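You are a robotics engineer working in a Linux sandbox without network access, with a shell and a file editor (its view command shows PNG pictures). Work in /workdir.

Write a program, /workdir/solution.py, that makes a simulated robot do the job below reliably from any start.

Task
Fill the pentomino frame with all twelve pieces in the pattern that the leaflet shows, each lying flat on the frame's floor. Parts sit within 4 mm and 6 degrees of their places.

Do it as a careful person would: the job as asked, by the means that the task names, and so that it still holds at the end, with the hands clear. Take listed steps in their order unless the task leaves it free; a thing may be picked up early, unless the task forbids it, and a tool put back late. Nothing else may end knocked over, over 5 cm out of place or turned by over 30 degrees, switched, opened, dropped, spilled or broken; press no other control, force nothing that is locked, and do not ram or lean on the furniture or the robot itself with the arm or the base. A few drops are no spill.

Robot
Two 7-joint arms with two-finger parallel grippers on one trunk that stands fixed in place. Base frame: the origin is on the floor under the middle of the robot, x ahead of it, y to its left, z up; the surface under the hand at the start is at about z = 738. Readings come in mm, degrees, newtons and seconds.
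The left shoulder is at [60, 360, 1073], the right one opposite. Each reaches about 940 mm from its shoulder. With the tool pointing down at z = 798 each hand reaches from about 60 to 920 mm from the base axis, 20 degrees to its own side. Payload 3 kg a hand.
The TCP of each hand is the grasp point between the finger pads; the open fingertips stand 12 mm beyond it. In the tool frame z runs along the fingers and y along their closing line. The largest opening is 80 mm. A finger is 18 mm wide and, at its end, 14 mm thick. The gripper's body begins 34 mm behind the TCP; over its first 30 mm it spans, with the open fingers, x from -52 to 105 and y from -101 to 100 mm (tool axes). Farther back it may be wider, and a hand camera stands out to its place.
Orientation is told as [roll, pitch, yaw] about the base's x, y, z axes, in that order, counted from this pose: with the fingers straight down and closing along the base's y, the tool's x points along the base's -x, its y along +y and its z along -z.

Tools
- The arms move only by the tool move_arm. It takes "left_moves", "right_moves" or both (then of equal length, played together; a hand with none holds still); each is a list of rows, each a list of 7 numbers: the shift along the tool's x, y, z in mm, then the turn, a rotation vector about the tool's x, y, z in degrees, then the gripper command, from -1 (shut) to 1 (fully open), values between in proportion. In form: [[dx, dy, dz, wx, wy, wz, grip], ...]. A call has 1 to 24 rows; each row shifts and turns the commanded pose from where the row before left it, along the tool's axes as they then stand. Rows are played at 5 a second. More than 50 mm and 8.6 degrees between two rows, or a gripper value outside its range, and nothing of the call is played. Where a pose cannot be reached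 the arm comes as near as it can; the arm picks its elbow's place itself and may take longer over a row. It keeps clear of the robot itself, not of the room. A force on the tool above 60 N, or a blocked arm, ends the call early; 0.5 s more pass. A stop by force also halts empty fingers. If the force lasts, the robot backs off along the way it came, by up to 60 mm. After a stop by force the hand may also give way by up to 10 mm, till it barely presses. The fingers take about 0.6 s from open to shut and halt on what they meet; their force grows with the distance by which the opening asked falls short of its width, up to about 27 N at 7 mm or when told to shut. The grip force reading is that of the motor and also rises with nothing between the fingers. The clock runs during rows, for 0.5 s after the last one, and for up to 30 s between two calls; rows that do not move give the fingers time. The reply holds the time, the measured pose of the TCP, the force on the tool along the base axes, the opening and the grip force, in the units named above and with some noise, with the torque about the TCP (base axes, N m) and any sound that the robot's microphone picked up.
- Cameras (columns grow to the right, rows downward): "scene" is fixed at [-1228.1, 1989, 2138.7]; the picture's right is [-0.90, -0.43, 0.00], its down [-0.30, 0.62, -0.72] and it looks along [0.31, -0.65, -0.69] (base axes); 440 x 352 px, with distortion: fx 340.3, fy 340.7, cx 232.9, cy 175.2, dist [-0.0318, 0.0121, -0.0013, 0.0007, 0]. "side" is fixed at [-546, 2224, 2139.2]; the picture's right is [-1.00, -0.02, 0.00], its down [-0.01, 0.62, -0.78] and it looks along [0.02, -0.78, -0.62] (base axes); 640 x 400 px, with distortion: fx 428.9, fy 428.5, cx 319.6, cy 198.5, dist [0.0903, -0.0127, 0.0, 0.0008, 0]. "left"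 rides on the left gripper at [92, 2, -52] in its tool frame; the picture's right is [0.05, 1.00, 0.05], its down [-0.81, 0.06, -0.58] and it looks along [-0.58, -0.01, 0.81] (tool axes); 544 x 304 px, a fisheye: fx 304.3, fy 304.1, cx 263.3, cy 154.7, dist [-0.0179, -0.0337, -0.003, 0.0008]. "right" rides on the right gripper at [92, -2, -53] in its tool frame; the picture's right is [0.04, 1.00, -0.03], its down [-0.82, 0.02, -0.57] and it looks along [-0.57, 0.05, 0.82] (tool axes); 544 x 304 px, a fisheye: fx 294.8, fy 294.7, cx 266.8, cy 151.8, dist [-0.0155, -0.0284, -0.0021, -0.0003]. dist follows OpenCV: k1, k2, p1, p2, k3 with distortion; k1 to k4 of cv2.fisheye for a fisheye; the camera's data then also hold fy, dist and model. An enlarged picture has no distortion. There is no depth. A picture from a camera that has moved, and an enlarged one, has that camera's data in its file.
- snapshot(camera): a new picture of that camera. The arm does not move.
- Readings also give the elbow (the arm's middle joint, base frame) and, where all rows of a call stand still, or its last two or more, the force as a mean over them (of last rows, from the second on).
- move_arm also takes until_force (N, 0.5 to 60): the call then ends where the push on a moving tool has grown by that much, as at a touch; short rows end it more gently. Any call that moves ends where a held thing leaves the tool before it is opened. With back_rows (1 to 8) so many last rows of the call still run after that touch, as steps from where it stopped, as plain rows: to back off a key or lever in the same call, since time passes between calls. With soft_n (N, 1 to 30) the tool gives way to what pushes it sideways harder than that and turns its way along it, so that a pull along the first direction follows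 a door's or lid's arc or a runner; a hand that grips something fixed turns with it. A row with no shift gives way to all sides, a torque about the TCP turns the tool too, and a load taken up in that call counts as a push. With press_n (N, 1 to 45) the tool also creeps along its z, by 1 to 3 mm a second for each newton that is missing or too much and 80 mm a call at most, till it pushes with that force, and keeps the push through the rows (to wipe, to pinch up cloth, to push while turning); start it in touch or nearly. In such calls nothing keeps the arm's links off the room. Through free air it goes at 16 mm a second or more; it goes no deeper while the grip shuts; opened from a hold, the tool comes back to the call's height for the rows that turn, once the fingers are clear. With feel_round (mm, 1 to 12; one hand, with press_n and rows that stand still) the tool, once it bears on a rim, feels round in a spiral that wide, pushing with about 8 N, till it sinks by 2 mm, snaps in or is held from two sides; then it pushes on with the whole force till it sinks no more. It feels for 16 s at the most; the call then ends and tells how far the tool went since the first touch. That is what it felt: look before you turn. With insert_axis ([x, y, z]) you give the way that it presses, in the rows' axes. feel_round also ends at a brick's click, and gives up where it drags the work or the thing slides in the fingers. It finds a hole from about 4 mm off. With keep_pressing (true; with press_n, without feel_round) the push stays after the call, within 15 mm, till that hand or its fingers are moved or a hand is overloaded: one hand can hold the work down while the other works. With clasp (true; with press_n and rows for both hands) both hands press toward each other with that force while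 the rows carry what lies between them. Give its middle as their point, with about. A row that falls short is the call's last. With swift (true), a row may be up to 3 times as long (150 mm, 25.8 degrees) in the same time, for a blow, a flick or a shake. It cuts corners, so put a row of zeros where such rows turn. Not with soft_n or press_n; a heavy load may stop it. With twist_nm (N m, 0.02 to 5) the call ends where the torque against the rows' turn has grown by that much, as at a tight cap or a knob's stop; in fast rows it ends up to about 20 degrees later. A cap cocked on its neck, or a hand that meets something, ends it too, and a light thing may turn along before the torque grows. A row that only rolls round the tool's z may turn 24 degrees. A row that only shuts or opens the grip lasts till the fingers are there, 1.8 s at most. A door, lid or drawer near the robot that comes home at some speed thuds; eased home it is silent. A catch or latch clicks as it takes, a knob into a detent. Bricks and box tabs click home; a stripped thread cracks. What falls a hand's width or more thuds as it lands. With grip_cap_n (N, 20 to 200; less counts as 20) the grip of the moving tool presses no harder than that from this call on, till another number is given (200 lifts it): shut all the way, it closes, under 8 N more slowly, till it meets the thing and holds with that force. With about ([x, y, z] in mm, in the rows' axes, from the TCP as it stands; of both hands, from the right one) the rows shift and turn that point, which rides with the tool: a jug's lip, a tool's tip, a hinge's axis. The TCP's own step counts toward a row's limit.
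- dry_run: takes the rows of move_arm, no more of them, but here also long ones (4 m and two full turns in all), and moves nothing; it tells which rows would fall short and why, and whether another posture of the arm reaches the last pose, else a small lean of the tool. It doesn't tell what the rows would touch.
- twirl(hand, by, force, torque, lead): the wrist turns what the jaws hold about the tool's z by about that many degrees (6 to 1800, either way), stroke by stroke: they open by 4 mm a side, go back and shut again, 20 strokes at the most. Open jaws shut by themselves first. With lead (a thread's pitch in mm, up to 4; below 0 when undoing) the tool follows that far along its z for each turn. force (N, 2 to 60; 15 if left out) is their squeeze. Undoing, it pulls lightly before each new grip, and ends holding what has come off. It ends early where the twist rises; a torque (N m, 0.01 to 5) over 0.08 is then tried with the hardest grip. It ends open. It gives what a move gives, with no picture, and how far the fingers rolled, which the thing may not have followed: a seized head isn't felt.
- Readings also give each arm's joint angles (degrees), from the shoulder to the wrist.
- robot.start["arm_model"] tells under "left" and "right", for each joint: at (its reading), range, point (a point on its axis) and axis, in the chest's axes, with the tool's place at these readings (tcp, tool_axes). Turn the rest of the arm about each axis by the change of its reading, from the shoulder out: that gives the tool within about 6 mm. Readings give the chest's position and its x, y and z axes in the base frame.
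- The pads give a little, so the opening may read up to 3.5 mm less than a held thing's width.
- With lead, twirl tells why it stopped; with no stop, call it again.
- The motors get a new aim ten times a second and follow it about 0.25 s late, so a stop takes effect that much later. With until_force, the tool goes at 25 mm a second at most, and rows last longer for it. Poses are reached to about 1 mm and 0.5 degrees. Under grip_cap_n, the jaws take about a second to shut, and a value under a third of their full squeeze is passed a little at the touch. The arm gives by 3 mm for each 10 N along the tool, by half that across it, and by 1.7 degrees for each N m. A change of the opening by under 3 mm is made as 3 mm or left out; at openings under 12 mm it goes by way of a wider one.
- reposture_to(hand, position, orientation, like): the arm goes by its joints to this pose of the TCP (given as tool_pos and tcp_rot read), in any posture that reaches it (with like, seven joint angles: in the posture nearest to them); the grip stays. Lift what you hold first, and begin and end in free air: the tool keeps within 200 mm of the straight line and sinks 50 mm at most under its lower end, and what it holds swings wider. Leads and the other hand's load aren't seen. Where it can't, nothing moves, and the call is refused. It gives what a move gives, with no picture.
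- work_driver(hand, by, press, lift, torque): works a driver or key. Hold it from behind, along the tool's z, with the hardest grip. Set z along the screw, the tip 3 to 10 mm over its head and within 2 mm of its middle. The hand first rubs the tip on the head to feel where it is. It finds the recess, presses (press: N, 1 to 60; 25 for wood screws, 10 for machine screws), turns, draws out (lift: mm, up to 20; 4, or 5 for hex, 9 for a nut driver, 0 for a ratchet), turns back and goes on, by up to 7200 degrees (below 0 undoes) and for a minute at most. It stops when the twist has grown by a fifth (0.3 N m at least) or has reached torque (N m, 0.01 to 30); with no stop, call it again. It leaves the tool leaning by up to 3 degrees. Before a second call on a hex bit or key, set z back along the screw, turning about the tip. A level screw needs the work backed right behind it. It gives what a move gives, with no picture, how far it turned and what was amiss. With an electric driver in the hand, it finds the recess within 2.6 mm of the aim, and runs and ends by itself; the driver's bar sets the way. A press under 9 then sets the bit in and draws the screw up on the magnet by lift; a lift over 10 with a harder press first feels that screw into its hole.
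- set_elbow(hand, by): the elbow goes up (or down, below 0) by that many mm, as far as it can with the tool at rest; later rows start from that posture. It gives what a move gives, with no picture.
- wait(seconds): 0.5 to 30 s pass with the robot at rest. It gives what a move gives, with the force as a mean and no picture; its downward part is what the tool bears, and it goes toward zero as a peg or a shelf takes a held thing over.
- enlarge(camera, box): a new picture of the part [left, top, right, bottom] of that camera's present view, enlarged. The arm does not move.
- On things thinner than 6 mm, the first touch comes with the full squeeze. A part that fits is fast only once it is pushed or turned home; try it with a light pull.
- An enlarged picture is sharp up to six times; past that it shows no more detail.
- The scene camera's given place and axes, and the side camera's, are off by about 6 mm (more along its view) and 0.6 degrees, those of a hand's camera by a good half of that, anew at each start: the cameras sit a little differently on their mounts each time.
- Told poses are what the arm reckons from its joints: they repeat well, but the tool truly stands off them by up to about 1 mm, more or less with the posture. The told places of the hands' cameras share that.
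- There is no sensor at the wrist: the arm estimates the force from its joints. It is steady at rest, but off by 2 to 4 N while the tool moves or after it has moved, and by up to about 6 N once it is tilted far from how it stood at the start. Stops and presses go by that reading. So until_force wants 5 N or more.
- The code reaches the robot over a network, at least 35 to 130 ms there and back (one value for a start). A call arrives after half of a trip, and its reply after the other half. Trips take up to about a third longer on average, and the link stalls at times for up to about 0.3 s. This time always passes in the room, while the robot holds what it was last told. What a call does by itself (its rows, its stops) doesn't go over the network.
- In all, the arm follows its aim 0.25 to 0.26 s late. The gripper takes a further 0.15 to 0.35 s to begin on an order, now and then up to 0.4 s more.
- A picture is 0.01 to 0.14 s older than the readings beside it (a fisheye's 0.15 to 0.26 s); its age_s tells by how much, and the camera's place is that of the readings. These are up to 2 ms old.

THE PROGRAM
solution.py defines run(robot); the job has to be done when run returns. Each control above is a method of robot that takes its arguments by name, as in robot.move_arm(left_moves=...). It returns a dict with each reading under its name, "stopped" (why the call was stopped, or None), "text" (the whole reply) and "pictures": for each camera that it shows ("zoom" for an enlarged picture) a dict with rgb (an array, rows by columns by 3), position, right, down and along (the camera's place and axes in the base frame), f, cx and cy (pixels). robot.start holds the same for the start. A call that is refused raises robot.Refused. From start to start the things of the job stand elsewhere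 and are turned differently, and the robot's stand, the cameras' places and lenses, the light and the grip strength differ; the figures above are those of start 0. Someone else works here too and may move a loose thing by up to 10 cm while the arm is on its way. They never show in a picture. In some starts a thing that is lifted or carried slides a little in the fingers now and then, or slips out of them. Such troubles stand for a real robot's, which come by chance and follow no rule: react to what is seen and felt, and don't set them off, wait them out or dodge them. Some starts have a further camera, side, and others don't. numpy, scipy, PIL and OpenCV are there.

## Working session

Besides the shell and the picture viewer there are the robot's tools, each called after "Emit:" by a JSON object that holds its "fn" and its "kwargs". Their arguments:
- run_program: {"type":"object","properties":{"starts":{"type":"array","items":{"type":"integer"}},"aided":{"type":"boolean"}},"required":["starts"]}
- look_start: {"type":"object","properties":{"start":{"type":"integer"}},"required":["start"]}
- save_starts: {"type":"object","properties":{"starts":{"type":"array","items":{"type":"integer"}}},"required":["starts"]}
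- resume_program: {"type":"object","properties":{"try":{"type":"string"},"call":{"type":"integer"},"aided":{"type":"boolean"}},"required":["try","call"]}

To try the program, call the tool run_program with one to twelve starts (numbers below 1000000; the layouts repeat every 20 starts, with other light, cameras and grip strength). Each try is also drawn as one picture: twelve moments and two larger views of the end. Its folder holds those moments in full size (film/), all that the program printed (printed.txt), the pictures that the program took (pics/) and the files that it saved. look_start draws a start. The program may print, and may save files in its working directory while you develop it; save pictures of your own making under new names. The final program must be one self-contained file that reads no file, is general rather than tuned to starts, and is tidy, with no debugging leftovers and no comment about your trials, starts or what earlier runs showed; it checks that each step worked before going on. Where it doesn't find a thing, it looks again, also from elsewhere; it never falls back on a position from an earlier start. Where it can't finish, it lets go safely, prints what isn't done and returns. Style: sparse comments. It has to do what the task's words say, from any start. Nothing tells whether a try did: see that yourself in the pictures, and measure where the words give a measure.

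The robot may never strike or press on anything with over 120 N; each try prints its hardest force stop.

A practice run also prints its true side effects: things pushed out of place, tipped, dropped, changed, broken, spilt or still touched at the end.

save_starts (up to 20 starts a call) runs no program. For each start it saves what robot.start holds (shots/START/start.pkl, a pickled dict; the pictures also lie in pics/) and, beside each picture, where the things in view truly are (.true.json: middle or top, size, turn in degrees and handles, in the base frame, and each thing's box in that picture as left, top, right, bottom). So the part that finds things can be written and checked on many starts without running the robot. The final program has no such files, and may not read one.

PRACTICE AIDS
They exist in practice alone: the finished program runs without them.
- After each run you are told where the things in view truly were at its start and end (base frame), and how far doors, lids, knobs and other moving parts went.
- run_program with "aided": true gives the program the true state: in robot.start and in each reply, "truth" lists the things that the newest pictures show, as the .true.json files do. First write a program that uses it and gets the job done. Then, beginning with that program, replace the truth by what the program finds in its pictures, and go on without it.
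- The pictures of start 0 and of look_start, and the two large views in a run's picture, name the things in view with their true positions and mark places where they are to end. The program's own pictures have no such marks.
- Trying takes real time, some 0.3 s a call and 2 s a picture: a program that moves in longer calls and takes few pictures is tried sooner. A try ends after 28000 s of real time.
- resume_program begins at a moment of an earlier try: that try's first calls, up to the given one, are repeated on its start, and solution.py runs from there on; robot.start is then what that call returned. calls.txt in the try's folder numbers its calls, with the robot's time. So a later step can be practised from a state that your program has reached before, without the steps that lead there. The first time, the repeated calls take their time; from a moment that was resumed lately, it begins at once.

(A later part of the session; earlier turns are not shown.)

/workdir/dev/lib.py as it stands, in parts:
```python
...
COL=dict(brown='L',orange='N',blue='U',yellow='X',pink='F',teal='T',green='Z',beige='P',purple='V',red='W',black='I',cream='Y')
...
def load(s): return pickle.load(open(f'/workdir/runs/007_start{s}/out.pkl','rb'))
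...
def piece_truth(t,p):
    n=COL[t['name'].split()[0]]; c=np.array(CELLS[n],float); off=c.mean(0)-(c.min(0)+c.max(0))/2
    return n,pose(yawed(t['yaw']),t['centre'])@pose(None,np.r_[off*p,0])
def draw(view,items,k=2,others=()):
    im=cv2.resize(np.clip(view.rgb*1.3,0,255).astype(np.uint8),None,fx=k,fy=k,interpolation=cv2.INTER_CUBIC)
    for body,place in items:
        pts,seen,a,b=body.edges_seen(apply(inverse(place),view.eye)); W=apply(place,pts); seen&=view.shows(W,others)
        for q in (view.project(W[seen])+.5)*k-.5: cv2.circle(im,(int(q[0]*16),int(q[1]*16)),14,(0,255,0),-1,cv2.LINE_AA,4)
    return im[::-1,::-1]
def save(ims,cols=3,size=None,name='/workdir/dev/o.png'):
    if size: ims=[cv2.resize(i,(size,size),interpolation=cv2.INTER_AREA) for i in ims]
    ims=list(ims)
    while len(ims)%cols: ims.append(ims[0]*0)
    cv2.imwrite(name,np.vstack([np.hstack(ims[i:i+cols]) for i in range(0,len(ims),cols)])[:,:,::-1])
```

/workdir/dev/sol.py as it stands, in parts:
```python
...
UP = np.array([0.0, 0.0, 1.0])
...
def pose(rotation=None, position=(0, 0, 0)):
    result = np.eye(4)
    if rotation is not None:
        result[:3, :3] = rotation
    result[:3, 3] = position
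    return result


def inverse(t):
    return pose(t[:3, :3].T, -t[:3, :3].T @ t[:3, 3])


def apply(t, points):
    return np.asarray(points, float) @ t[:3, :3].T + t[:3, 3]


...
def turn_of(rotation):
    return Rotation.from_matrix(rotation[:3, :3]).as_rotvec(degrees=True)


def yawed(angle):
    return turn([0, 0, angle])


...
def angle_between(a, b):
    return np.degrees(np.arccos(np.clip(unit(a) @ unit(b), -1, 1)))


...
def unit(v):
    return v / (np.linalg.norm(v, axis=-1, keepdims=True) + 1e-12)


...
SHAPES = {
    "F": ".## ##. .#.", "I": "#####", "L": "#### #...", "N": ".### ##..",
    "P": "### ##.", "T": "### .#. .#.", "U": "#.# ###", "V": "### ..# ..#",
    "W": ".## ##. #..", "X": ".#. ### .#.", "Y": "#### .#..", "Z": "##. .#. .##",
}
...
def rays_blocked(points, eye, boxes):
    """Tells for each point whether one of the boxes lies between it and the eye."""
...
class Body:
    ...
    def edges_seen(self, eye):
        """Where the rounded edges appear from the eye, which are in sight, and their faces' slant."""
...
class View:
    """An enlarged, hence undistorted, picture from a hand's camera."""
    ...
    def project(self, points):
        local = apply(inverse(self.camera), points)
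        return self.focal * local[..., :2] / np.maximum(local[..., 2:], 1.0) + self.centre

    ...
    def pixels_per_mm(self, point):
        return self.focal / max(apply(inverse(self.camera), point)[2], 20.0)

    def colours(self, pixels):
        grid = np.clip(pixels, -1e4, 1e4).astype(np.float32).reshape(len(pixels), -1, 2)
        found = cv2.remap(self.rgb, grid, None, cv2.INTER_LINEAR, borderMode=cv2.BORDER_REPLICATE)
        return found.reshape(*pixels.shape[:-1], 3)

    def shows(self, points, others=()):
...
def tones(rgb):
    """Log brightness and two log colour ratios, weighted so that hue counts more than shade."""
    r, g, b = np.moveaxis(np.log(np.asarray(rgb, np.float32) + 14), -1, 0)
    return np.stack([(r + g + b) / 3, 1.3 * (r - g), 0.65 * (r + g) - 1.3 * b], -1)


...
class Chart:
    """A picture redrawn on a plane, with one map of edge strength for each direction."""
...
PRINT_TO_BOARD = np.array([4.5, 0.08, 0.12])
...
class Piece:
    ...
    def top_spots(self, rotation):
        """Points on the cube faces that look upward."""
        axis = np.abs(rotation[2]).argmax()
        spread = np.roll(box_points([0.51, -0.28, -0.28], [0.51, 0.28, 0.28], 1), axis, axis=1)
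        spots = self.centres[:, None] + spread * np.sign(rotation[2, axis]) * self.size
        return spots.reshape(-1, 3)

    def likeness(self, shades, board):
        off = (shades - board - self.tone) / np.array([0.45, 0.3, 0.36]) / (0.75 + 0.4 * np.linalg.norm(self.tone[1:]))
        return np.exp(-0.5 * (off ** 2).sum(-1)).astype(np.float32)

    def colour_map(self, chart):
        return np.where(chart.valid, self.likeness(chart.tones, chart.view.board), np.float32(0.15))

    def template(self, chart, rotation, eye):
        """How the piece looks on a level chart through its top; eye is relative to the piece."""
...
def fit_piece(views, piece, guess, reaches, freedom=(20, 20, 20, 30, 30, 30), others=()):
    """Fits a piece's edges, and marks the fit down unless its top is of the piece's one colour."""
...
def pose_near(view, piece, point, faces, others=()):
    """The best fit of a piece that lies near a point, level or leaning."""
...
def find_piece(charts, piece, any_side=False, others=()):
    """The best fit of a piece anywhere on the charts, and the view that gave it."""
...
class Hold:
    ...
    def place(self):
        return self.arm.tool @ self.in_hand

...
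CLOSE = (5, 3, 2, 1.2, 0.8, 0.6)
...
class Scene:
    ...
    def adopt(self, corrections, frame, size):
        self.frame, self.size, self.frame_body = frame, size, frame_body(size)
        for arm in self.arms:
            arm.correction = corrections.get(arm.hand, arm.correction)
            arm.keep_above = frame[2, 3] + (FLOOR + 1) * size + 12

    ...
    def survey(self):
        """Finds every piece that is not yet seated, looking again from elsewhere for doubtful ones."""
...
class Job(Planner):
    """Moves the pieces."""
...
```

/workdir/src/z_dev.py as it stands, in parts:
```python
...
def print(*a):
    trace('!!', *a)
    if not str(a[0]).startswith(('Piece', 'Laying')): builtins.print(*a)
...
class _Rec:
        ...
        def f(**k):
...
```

```bash
cd /workdir/dev && cat > ds.py <<'EOF'
from lib import *
sol.trace=lambda *a,quiet=False:None
sol.offset=lambda t:np.r_[t[:3,3],turn_of(t)]
sol.told=lambda *a:None
RUNS=sorted(glob.glob('/workdir/runs/01[23]_start*/survey.pkl'))
def mk(d):
    v=View.__new__(View); v.__dict__.update(d); v.rgb=v.rgb.astype(np.float32); return v
class R:
    class Refused(Exception): pass
def load_ds(path):
    D=pickle.load(open(path,'rb')); r=R(); r.start=D['start']; job=Job(r); job.adopt({},D['frame'],D['size']); job.leaflet=D['leaflet']
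    job.pieces=[Piece(n,c,t+PRINT_TO_BOARD,D['size']) for n,c,t in D['pieces']]
    return job,D
NAME={v:k for k,v in COL.items()}
def truth_of(D,name): return D['T'].get(NAME[name]+' pentomino')
def mid(pc,X):
    c=np.array(pc.cells,float); return apply(X,np.r_[(c.min(0)+c.max(0))/2-c.mean(0),0]*pc.size)
def err(D,pc,X):
    t=truth_of(D,pc.name)
    return np.nan if t is None or X is None else np.linalg.norm(mid(pc,X)-t['centre'])
EOF
cat > s1.py <<'EOF'
from ds import *
for path in RUNS:
    if sys.argv[1:] and not any(a in path for a in sys.argv[1:]): continue
    job,D=load_ds(path); it=iter(D['sweeps']); used=[0]
    def charts(*a):
        used[0]+=1
        return [Chart(mk(v),pl,h-1e-6,2.5) for v,pl,h in next(it)]
    job.charts_from_above=charts
    log={}
    def tr(*a,quiet=False):
        if a[0]=='found': log.setdefault(a[1],[]).append(round(a[2],2))
    sol.trace=tr
    t=time.process_time(); job.survey()
    out=[]
    for p in job.pieces:
        e=err(D,p,p.place)
        if not e<5 or len(log[p.name])>1:
            tt=truth_of(D,p.name); out.append('  %s err %.0f %s true uvz %s'%(p.name,e,log[p.name],np.round(apply(inverse(job.frame),tt['centre'])) if tt else None))
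    print(path.split('/')[-2],'sweeps',used[0],'cpu %.0f'%(time.process_time()-t),'min sup %.2f'%min(max(v) for v in log.values())); print('\n'.join(out),flush=True) if out else None
EOF
export OMP_NUM_THREADS=1; time python3 s1.py
```

```text
012_start2000 sweeps 1 cpu 4 min sup 0.85
012_start2001 sweeps 1 cpu 4 min sup 0.82
  X err 9 [np.float64(0.89)] true uvz [-220.   45.    9.]
  W err 6 [np.float64(0.99)] true uvz [174. -76.   9.]
012_start2002 sweeps 1 cpu 9 min sup 0.82
  F err 505 [np.float64(0.79), np.float64(0.85)] true uvz [414.  46.   6.]
  W err 9 [np.float64(0.97)] true uvz [ 203. -111.   -3.]
  Y err 11 [np.float64(0.96)] true uvz [277.   6.  10.]
012_start2003 sweeps 1 cpu 7 min sup 0.81
  L err 421 [np.float64(0.61), np.float64(0.83)] true uvz [ -72. -136.   -4.]
  X err 10 [np.float64(0.9)] true uvz [216.  61.  10.]
  P err 5 [np.float64(0.91)] true uvz [-283.  158.   10.]
  Y err 20 [np.float64(0.84)] true uvz [375.   9.  10.]
012_start2006 sweeps 1 cpu 4 min sup 0.93
  X err 10 [np.float64(0.93)] true uvz [205.  54.  10.]
012_start2007 sweeps 1 cpu 4 min sup 0.87
  U err 6 [np.float64(0.91)] true uvz [-158.  -19.   10.]
  X err 8 [np.float64(0.94)] true uvz [172.  35.  10.]
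  V err 5 [np.float64(0.87)] true uvz [262. 145.  10.]
  W err 6 [np.float64(0.99)] true uvz [ 303. -113.    5.]
012_start2008 sweeps 1 cpu 5 min sup 0.84
  U err 15 [np.float64(0.9)] true uvz [-301.  -84.   10.]
  F err 9 [np.float64(1.0)] true uvz [165.  44.  10.]
012_start2009 sweeps 1 cpu 4 min sup 0.84
  L err 10 [np.float64(0.97)] true uvz [177. -31.   9.]
  N err 7 [np.float64(0.99)] true uvz [-175. -116.   -5.]
  U err 8 [np.float64(0.9)] true uvz [-400.   52.    9.]
  X err 10 [np.float64(0.96)] true uvz [313.  66.   9.]
  Z err 6 [np.float64(0.95)] true uvz [397. -82.   9.]
  P err 12 [np.float64(0.95)] true uvz [122. 112.   9.]
012_start2010 sweeps 1 cpu 3 min sup 0.86
  N err 5 [np.float64(0.95)] true uvz [-350.  155.   10.]
  Y err 9 [np.float64(0.94)] true uvz [196. -95.  10.]
012_start2014 sweeps 1 cpu 4 min sup 0.82
  X err 8 [np.float64(0.99)] true uvz [209.  33.   9.]
  F err 5 [np.float64(0.87)] true uvz [349. 115.   9.]
  I err 224 [np.float64(0.82)] true uvz [-21. 143.   9.]
012_start2016 sweeps 1 cpu 4 min sup 0.82
  Z err 9 [np.float64(0.97)] true uvz [-386.    4.   10.]
  Y err 9 [np.float64(0.99)] true uvz [229.  -8.  10.]
012_start2019 sweeps 1 cpu 4 min sup 0.87
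  X err 6 [np.float64(0.9)] true uvz [371. 136.   9.]
  F err 10 [np.float64(0.96)] true uvz [-194.   61.    9.]
  W err 6 [np.float64(0.94)] true uvz [387. -63.   9.]
real	0m59.834s
user	0m58.912s
sys	0m0.371s
```

```bash
cd /workdir/dev && cat > s2.py <<'EOF'
from ds import *
ims=[]
def crop(view,pc,X,point,k=3,r=45):
    im=draw(view,[(pc.body,X)] if X is not None else [],k)[::-1,::-1]
    q=(view.project(point)*k).astype(int); im=cv2.copyMakeBorder(im,r*k,r*k,r*k,r*k,0)
    q=np.clip(q,0,np.array(view.rgb.shape[1::-1])*k-1)
    return im[q[1]:q[1]+2*r*k,q[0]:q[0]+2*r*k][::-1,::-1]
if __name__=='__main__':
  for a in sys.argv[1:]:
    run,name=a.split(':'); job,D=load_ds([p for p in RUNS if run in p][0]); pc=[p for p in job.pieces if p.name==name][0]
    charts=[Chart(mk(v),pl,h-1e-6,2.5) for v,pl,h in D['sweeps'][0]]
    fit,view=max((find_piece(charts,pc,s) for s in (0,1)),key=lambda f:f[0].support)
    t=truth_of(D,name); c=np.array(t['centre']); print(a,fit.support,fit.count,apply(inverse(job.frame),fit.place[:3,3]),angle_between(fit.place[:3,2],UP),t,view.rgb.shape)
    v2=min((ch.view for ch in charts),key=lambda v:np.linalg.norm(v.project(c)-v.centre))
    ims+= [crop(view,pc,fit.place,fit.place[:3,3],2,75),crop(v2,pc,None,c,2,75)]
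  save(ims,cols=len(ims)//2 if len(ims)>6 else len(ims))
EOF
python3 s2.py 2002:F 2003:L 2014:I 2003:Y; python3 - <<'EOF'
import pickle
st,C=pickle.load(open('/workdir/runs/012_start2009/rec.pkl','rb')); print(len(C))
EOF
```

```text
2002:F 0.8465080163959 54.0 [ -52.71 -139.12   -2.09] 88.35560571476306 {'name': 'pink pentomino', 'centre': [632.0, -457.0, 763.0], 'size': [57.0, 57.0, 19.0], 'yaw': -178.0, 'tilt': 18, 'foot_top_z': [744.0, 782.0]} (544, 544, 3)
2003:L 0.828894415918069 58.5 [-475.59  -11.34   -5.91] 110.3767268040267 {'name': 'brown pentomino', 'centre': [490.0, -67.0, 758.0], 'size': [78.0, 39.0, 20.0], 'yaw': -146.0, 'tilt': 0, 'foot_top_z': [748.0, 768.0]} (544, 544, 3)
2014:I 0.8203291401394412 58.5 [-35.32 -79.4  -25.4 ] 8.962368166237665 {'name': 'black pentomino', 'centre': [787.0, -85.0, 770.0], 'size': [19.0, 99.0, 20.0], 'yaw': 81.0, 'tilt': 0, 'foot_top_z': [760.0, 780.0]} (544, 544, 3)
2003:Y 0.8374419786194538 70.5 [385.01  18.03  -5.72] 26.430034392238156 {'name': 'cream pentomino', 'centre': [574.0, -530.0, 772.0], 'size': [78.0, 39.0, 20.0], 'yaw': 130.0, 'tilt': 0, 'foot_top_z': [762.0, 781.0]} (544, 544, 3)
0
```

View /workdir/dev/o.png

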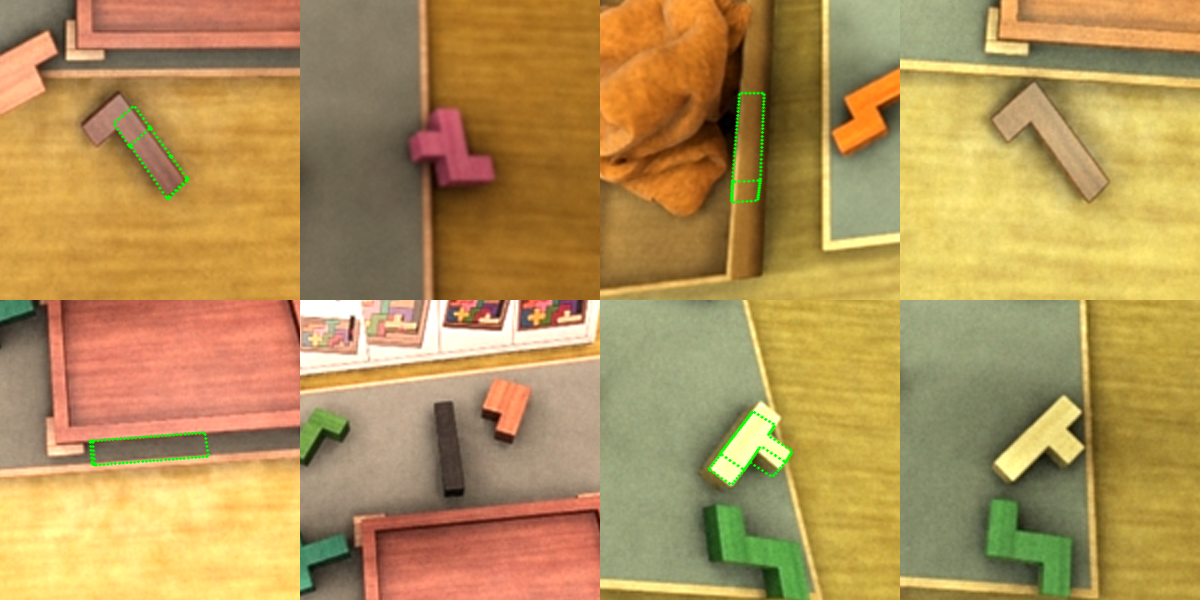

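```bash
cd /workdir/dev && cat > s3.py <<'EOF'
from ds import *
# measured top tone minus board, against the printed tone
rows={}
for path in RUNS:
    job,D=load_ds(path)
    for pc in job.pieces:
        t=truth_of(D,pc.name)
        if not t or t.get('tilt',0)>3: continue
        _,X=piece_truth(t,job.size)
        for s in (0,3):
            for v,pl,h in D['sweeps'][s]:
                v=mk(v); sp=apply(X,pc.centres+UP*pc.size/2)
                if v.shows(sp).all():
                    sh=np.median(tones(v.colours(v.project(sp))),0)
                    rows.setdefault(pc.name,[]).append(np.r_[sh-v.board,sh-v.board-pc.tone,pc.likeness(sh,v.board)])
for n,r in rows.items():
    r=np.array(r); print(n,len(r),'tone',r[:,:3].mean(0),r[:,:3].std(0),'off',r[:,3:6].mean(0),r[:,3:6].std(0),'like',np.percentile(r[:,6],[2,10,50]))
EOF
python3 s3.py; sed -n '/^def read_steps/,$p' ../src/e_leaflet.py
```

```text
L 59 tone [-0.39  0.46  0.42] [0.19 0.12 0.17] off [-0.04 -0.07 -0.12] [0.19 0.11 0.16] like [0.25 0.53 0.84]
N 76 tone [-0.06  0.75  1.09] [0.11 0.16 0.28] off [-0.13  0.    0.21] [0.11 0.07 0.19] like [0.49 0.65 0.78]
U 74 tone [-0.2  -0.56 -0.87] [0.11 0.14 0.11] off [-0.04 -0.12 -0.13] [0.14 0.11 0.08] like [0.46 0.53 0.85]
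X 86 tone [0.11 0.28 1.22] [0.13 0.08 0.3 ] off [-0.18  0.06  0.2 ] [0.13 0.04 0.2 ] like [0.47 0.59 0.69]
F 87 tone [0.26 0.59 0.06] [0.09 0.12 0.08] off [-0.08  0.05 -0.06] [0.1  0.06 0.04] like [0.74 0.83 0.92]
T 105 tone [-0.14 -0.88 -0.43] [0.12 0.17 0.1 ] off [-0.03 -0.12 -0.13] [0.14 0.12 0.06] like [0.47 0.61 0.83]
Z 83 tone [-0.3  -0.53  0.37] [0.1  0.08 0.13] off [-0.08 -0.06 -0.04] [0.13 0.08 0.06] like [0.71 0.79 0.89]
P 102 tone [0.02 0.45 0.68] [0.09 0.07 0.15] off [-0.05  0.05  0.06] [0.12 0.05 0.09] like [0.72 0.8  0.92]
V 105 tone [-0.2   0.44 -0.55] [0.1  0.07 0.08] off [-0.05  0.07 -0.06] [0.1  0.06 0.05] like [0.76 0.85 0.91]
I 122 tone [-0.78  0.09  0.03] [0.08 0.02 0.03] off [-0.05 -0.02 -0.1 ] [0.12 0.05 0.04] like [0.67 0.77 0.87]
Y 68 tone [0.42 0.1  0.24] [0.08 0.05 0.09] off [-0.19  0.05 -0.01] [0.09 0.04 0.07] like [0.53 0.7  0.83]
W 54 tone [-0.33  1.1   0.66] [0.16 0.19 0.36] off [-0.1   0.07 -0.02] [0.14 0.18 0.11] like [0.42 0.68 0.87]
def read_steps(view, plan, pattern):
    """The pieces in the order of the steps, each with its printed tone.

    A step shows its new piece in full colour and the earlier ones pale.
    """
    middle = np.r_[PANEL * [-2, 1], 0]
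    chart = Chart(view, plan @ pose(None, middle), PANEL * [2.5, 1.5], 1.0)
    shades = tones(200 * against_paper(chart))

    def patch(point, half):
        x, y = np.rint((point - middle[:2]) / chart.step).astype(int) + chart.half
        return np.s_[max(y - half, 0):y + half + 1, max(x - half, 0):x + half + 1]

    names, printed = list(pattern), []
    for name in names:
        points = (np.array(pattern[name]) - [(COLUMNS - 1) / 2, (ROWS - 1) / 2]) * PLAN_WIDTH / PLAN_IN_CELLS[0]
        printed.append(np.median([shades[patch(point, 1)] for point in points], axis=(0, 1, 2)))
    likeness = np.exp(-np.sum((shades[:, :, None] - np.array(printed)) ** 2, -1) / (2 * 0.2 ** 2))
    likeness = cv2.blur(likeness.astype(np.float32), (3, 7))
    scores = [likeness[patch(PANEL * [k % 5 - 4, 2 - k // 5] + [0, 2], 28)].max((0, 1))
              for k in range(1, len(names) + 1)]
    _, order = linear_sum_assignment(np.array(scores), maximize=True)
    return {names[k]: printed[k] for k in order}
```

```bash
cd /workdir/dev && cat > s4.py <<'EOF'
from ds import *
from multiprocessing import Pool
def peaks(chart,templates,extra,count,apart):
    margin=max(max(abs(m[1]),abs(m[2])) for t in templates for m in t); maps=[np.pad(m,margin) for m in (*chart.maps,*extra)]
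    h,w=chart.valid.shape; S=np.zeros((len(templates),h,w),np.float32)
    for s,t in zip(S,templates):
        for kind,c,r,wt in t: cv2.scaleAdd(maps[kind][margin+r:margin+r+h,margin+c:margin+c+w],wt,s,s)
    best,arg=S.max(0),S.argmax(0); out=[]
    for _ in range(count):
        _,b,_,(x,y)=cv2.minMaxLoc(best); out.append((b,chart.world[y,x],arg[y,x])); cv2.circle(best,(x,y),round(apart/chart.step),-1,-1)
    return out
def one(path):
    job,D=load_ds(path); out=[]
    charts=[Chart(mk(v),pl,h-1e-6,2.5) for v,pl,h in D['sweeps'][0]]
    for pc in job.pieces:
        for side in (0,1):
            faces=pc.faces()[1:] if side else pc.faces()[:1]
            if not faces: continue
            rots=[yawed(y)@f for f in faces for y in np.arange(0,360,7.5)]
            T=[pc.template(charts[0],r,1e4*UP) for r in rots]
            sp=sorted([(s,p,n,k) for k,ch in enumerate(charts) for s,p,n in peaks(ch,T,[pc.colour_map(ch)],5,40)],key=lambda x:-x[0])
            for rank,(s,p,n,k) in enumerate(sp):
                g=pose(rots[n],p-UP*pc.size/2); e0=err(D,pc,g)
                if rank>=(3 if side else 5) and not (e0<20 and not side): continue
                v=charts[k].view; f0=fit_piece([v],pc,g,(4,3,2,1.2,.8)); f1=pose_near(v,pc,p,faces)
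                for kind,f in enumerate((f0,f1)):
                    out.append(dict(path=path,name=pc.name,side=side,rank=rank,score=s,k=k,kind=kind,place=f.place,support=f.support,count=f.count,err=err(D,pc,f.place),e0=e0))
    return out
if __name__=='__main__':
    with Pool(2) as P: R=sum(P.map(one,RUNS,1),[])
    pickle.dump(R,open('cand.pkl','wb'))
EOF
export OMP_NUM_THREADS=1 OPENBLAS_NUM_THREADS=1; time python3 s4.py
```

```text
real	3m55.263s
user	7m39.604s
sys	0m6.073s
```

```bash
cd /workdir/dev && cat > s5.py <<'EOF'
from ds import *
C=pickle.load(open('cand.pkl','rb')); J={p:load_ds(p) for p in RUNS if any(c['path']==p for c in C)}
V={(p,k):mk(s[0]) for p,(j,D) in J.items() for k,s in enumerate(D['sweeps'][0])}
def diffs(view,pc,place):
    b=pc.body; pts,seen,a,bb=b.edges_seen(apply(inverse(place),view.eye))
    seen&=(a*bb<0)&view.shows(apply(place,pts))
    own=apply(inverse(place),view.eye); sight=unit(pts-own)
    out=unit(np.cross(np.cross(b.first,b.second),sight)); out*=np.sign((out*(b.first+b.second)).sum(1))[:,None]
    d=max(2.0,2.5/view.pixels_per_mm(place[:3,3]))
    o,i=pts+d*out,pts-d*out
    seen&=~rays_blocked(own+(o-own)*2,own,b.boxes)
    if seen.sum()<5: return np.zeros(1),np.zeros(1)
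    O,I=(tones(view.colours(view.project(apply(place,p[seen])))) for p in (o,i))
    sp=apply(place,pc.top_spots(place[:3,:3])); sp=sp[view.shows(sp,[(place,b.boxes)])]
    if len(sp)<3: return np.zeros(1),np.zeros(1)
    usual=np.median(tones(view.colours(view.project(sp))),0)
    return np.linalg.norm(O-I,axis=1),np.linalg.norm(O-usual,axis=1)
for c in C:
    job,D=J[c['path']]; pc=[p for p in job.pieces if p.name==c['name']][0]; v=V[c['path'],c['k']]
    d1,d2=diffs(v,pc,c['place']); c['l1']=np.exp(-(d1/.12)**2).mean(); c['l2']=np.exp(-(d2/.15)**2).mean()
    c['uvz']=apply(inverse(job.frame),c['place'][:3,3]); c['tilt']=angle_between(c['place'][:3,2],UP)
def show(c): print(c['path'][-15:-11],c['name'],'side',c['side'],'rank',c['rank'],'k',c['k'],c['kind'],'sc %.2f sup %.2f n %.0f l1 %.2f l2 %.2f err %.0f tilt %.0f'%(c['score'],c['support'],c['count'],c['l1'],c['l2'],c['err'],c['tilt']),np.round(c['uvz']))
if __name__=='__main__':
    print('false'); 
    for c in sorted([c for c in C if c['err']>35],key=lambda c:-c['support'])[:22]: show(c)
    best={}
    for c in C:
        if c['err']<22 and not c['side']:
            k=c['path'],c['name']
            if k not in best or c['support']>best[k]['support']: best[k]=c
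    print('true',len(best))
    for c in sorted(best.values(),key=lambda c:c['support']*(1-c['l1']))[:10]: show(c)
    print('first rank',sorted([(min(c['rank'] for c in C if (c['path'],c['name'])==k and c['err']<22 and not c['side']),k[0][-15:-11],k[1]) for k in best])[-8:])
    A=np.array([[c['l1'],c['l2'],c['support']] for c in best.values()]); print(np.percentile(A,[1,10,50,90,99],axis=0))
    print([(p[-15:-11],n) for p in J for n in SHAPES if (p,n) not in best])
EOF
python3 s5.py
```

```text
false
2019 Y side 1 rank 1 k 0 1 sc 1.15 sup 0.97 n 86 l1 0.06 l2 0.06 err 42 tilt 100 [-327.  140.  -20.]
2019 T side 1 rank 1 k 2 1 sc 1.08 sup 0.95 n 80 l1 0.07 l2 0.11 err 40 tilt 90 [169.  75. -17.]
2001 N side 1 rank 2 k 3 1 sc 0.92 sup 0.95 n 62 l1 0.06 l2 0.07 err 474 tilt 96 [184. -65. -17.]
2008 W side 1 rank 0 k 0 1 sc 0.89 sup 0.94 n 39 l1 0.10 l2 0.08 err 245 tilt 106 [-388.   -5.   -6.]
2014 W side 1 rank 0 k 3 0 sc 0.87 sup 0.94 n 39 l1 0.15 l2 0.15 err 137 tilt 78 [363. -36.  14.]
2019 F side 1 rank 2 k 0 1 sc 0.80 sup 0.94 n 52 l1 0.08 l2 0.08 err 146 tilt 99 [-328.  117.   23.]
2009 P side 1 rank 0 k 0 1 sc 1.08 sup 0.93 n 45 l1 0.10 l2 0.10 err 390 tilt 86 [-187. -121.   -6.]
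2006 I side 0 rank 2 k 2 1 sc 1.03 sup 0.92 n 82 l1 0.14 l2 0.07 err 241 tilt 5 [ 38. -77. -20.]
2006 I side 1 rank 0 k 1 1 sc 0.98 sup 0.92 n 94 l1 0.06 l2 0.04 err 38 tilt 118 [-57. 173. -16.]
2014 I side 0 rank 4 k 1 1 sc 1.02 sup 0.91 n 82 l1 0.16 l2 0.10 err 227 tilt 5 [-42. -79. -29.]
2001 I side 0 rank 3 k 2 1 sc 1.03 sup 0.91 n 94 l1 0.15 l2 0.09 err 285 tilt 18 [ 40. -75. -32.]
2019 W side 1 rank 2 k 3 1 sc 0.81 sup 0.91 n 58 l1 0.18 l2 0.21 err 37 tilt 85 [409. -49. -18.]
2006 I side 0 rank 4 k 1 1 sc 1.00 sup 0.91 n 82 l1 0.09 l2 0.04 err 225 tilt 12 [-40. -77. -19.]
2016 I side 0 rank 3 k 2 1 sc 1.10 sup 0.90 n 45 l1 0.22 l2 0.04 err 283 tilt 24 [ 40. -81.   1.]
2003 I side 0 rank 4 k 1 1 sc 1.08 sup 0.90 n 94 l1 0.08 l2 0.05 err 246 tilt 11 [ 37. -78.  -6.]
2016 X side 1 rank 2 k 3 1 sc 0.77 sup 0.90 n 90 l1 0.09 l2 0.13 err 270 tilt 83 [104. 130.  16.]
2014 L side 1 rank 0 k 3 1 sc 1.04 sup 0.90 n 58 l1 0.06 l2 0.06 err 735 tilt 99 [363. -37.  11.]
2007 V side 1 rank 1 k 3 1 sc 1.22 sup 0.90 n 94 l1 0.06 l2 0.06 err 46 tilt 88 [256. 175. -16.]
2009 I side 0 rank 2 k 2 1 sc 1.05 sup 0.90 n 58 l1 0.09 l2 0.05 err 211 tilt 4 [ 38. -77. -20.]
2003 F side 1 rank 2 k 3 1 sc 0.78 sup 0.89 n 54 l1 0.10 l2 0.07 err 569 tilt 84 [366.  12.  31.]
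2009 I side 0 rank 3 k 1 1 sc 1.03 sup 0.89 n 94 l1 0.09 l2 0.05 err 210 tilt 8 [ 35. -78. -12.]
2019 Z side 1 rank 2 k 0 1 sc 0.73 sup 0.89 n 60 l1 0.10 l2 0.02 err 337 tilt 91 [-52. -75.  23.]
true 144
2002 F side 0 rank 0 k 3 1 sc 0.98 sup 0.79 n 100 l1 0.00 l2 0.00 err 4 tilt 17 [416.  45.   2.]
2019 X side 0 rank 0 k 3 0 sc 1.02 sup 0.81 n 93 l1 0.00 l2 0.00 err 3 tilt 3 [369. 137.   7.]
2016 X side 0 rank 0 k 3 1 sc 1.11 sup 0.82 n 94 l1 0.00 l2 0.00 err 9 tilt 4 [365.  64.   2.]
2014 F side 0 rank 1 k 2 1 sc 1.12 sup 0.82 n 102 l1 0.00 l2 0.00 err 7 tilt 2 [355. 121.   4.]
2008 L side 0 rank 0 k 1 0 sc 1.00 sup 0.84 n 86 l1 0.01 l2 0.05 err 1 tilt 5 [-202.  -93.   11.]
2009 Y side 0 rank 0 k 1 0 sc 1.27 sup 0.84 n 70 l1 0.00 l2 0.00 err 4 tilt 2 [-187.   85.   13.]
2006 W side 0 rank 2 k 1 1 sc 0.72 sup 0.89 n 104 l1 0.00 l2 0.00 err 7 tilt 15 [ 218. -121.   -3.]
2009 T side 0 rank 1 k 1 1 sc 1.15 sup 0.89 n 98 l1 0.00 l2 0.00 err 4 tilt 1 [ -1. 197.   6.]
2001 N side 0 rank 1 k 1 1 sc 0.98 sup 0.90 n 90 l1 0.00 l2 0.00 err 6 tilt 22 [-292. -114.   -3.]
2008 X side 0 rank 0 k 2 1 sc 1.21 sup 0.90 n 103 l1 0.00 l2 0.00 err 6 tilt 3 [-162.   43.    5.]
first rank [(0, '2019', 'V'), (0, '2019', 'W'), (0, '2019', 'X'), (0, '2019', 'Y'), (0, '2019', 'Z'), (1, '2007', 'W'), (3, '2003', 'L'), (5, '2014', 'I')]
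[[0.   0.   0.81]
 [0.   0.   0.92]
 [0.   0.   0.98]
 [0.   0.   0.99]
 [0.01 0.04 1.  ]]
[]
```

```bash
cd /workdir/dev && cat > s6.py <<'EOF'
from s5 import *
for c in C: c['raw']=c['support']; c['support']*=max(.65,1-4*c['l1'])
for c in sorted([c for c in C if c['err']>35],key=lambda c:-c['support'])[:12]: show(c)
print('close')
R=[]
for p,(job,D) in J.items():
    for n,v in D['close']:
        v=mk(v); pc=[q for q in job.pieces if q.name==n][0]; t=truth_of(D,n); _,X=piece_truth(t,job.size)
        f=fit_piece([v],pc,X,CLOSE)
        if f.support<.85: f=max(f,fit_piece([v],pc,pose_near(v,pc,X[:3,3]+UP*10,pc.faces()[:1]).place,CLOSE),key=by_support)
        d1,_=diffs(v,pc,f.place); l=np.exp(-(d1/.12)**2).mean(); R.append((round(f.support*max(.65,1-4*l),2),round(f.support,2),round(l,3),p[-15:-11],n,t.get('tilt'),round(err(D,pc,f.place),1)))
print(len(R)); [print(*r) for r in sorted(R)[:10]]
EOF
python3 s6.py
```

```text
2002 I side 1 rank 1 k 1 1 sc 0.93 sup 0.89 n 58 l1 0.00 l2 0.00 err 41 tilt 113 [ 13. 245.   3.]
2009 Y side 0 rank 2 k 0 1 sc 1.19 sup 0.87 n 70 l1 0.00 l2 0.00 err 38 tilt 31 [-174.  103.  -18.]
2007 P side 1 rank 1 k 1 1 sc 1.05 sup 0.85 n 81 l1 0.00 l2 0.00 err 42 tilt 70 [ 54. 137. -25.]
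2010 W side 1 rank 0 k 1 0 sc 0.89 sup 0.83 n 46 l1 0.00 l2 0.00 err 767 tilt 106 [-352.  170.   -1.]
2008 T side 1 rank 1 k 3 1 sc 1.12 sup 0.79 n 82 l1 0.00 l2 0.00 err 45 tilt 117 [ 91. 151.  -8.]
2008 N side 0 rank 2 k 1 1 sc 0.75 sup 0.76 n 75 l1 0.02 l2 0.00 err 462 tilt 19 [ 28. 190.   9.]
2003 V side 1 rank 2 k 2 1 sc 1.06 sup 0.75 n 52 l1 0.04 l2 0.04 err 37 tilt 82 [197. 206. -12.]
2010 W side 1 rank 0 k 1 1 sc 0.89 sup 0.75 n 60 l1 0.03 l2 0.04 err 740 tilt 102 [-330.  155.    8.]
2019 Y side 1 rank 1 k 0 1 sc 1.15 sup 0.73 n 86 l1 0.06 l2 0.06 err 42 tilt 100 [-327.  140.  -20.]
2006 L side 1 rank 0 k 1 1 sc 1.15 sup 0.73 n 78 l1 0.04 l2 0.04 err 37 tilt 68 [-397.   58.  -11.]
2010 W side 1 rank 1 k 0 1 sc 0.87 sup 0.72 n 76 l1 0.05 l2 0.02 err 763 tilt 63 [-336.  176.  -13.]
2001 N side 1 rank 2 k 3 1 sc 0.92 sup 0.71 n 62 l1 0.06 l2 0.07 err 474 tilt 96 [184. -65. -17.]
close
60
0.58 0.89 0.108 2006 I 0 1.5
0.78 0.93 0.041 2016 I 0 2.4
0.86 0.86 0.0 2014 U 18 1.1
0.86 0.86 0.0 2019 U 25 1.0
0.86 0.93 0.02 2014 I 0 2.5
0.86 0.96 0.028 2010 I 0 0.8
0.88 0.88 0.0 2002 I 0 2.7
0.88 0.92 0.011 2019 L 11 1.6
0.91 0.92 0.003 2003 I 0 0.7
0.92 0.92 0.0 2003 P 0 1.1
```

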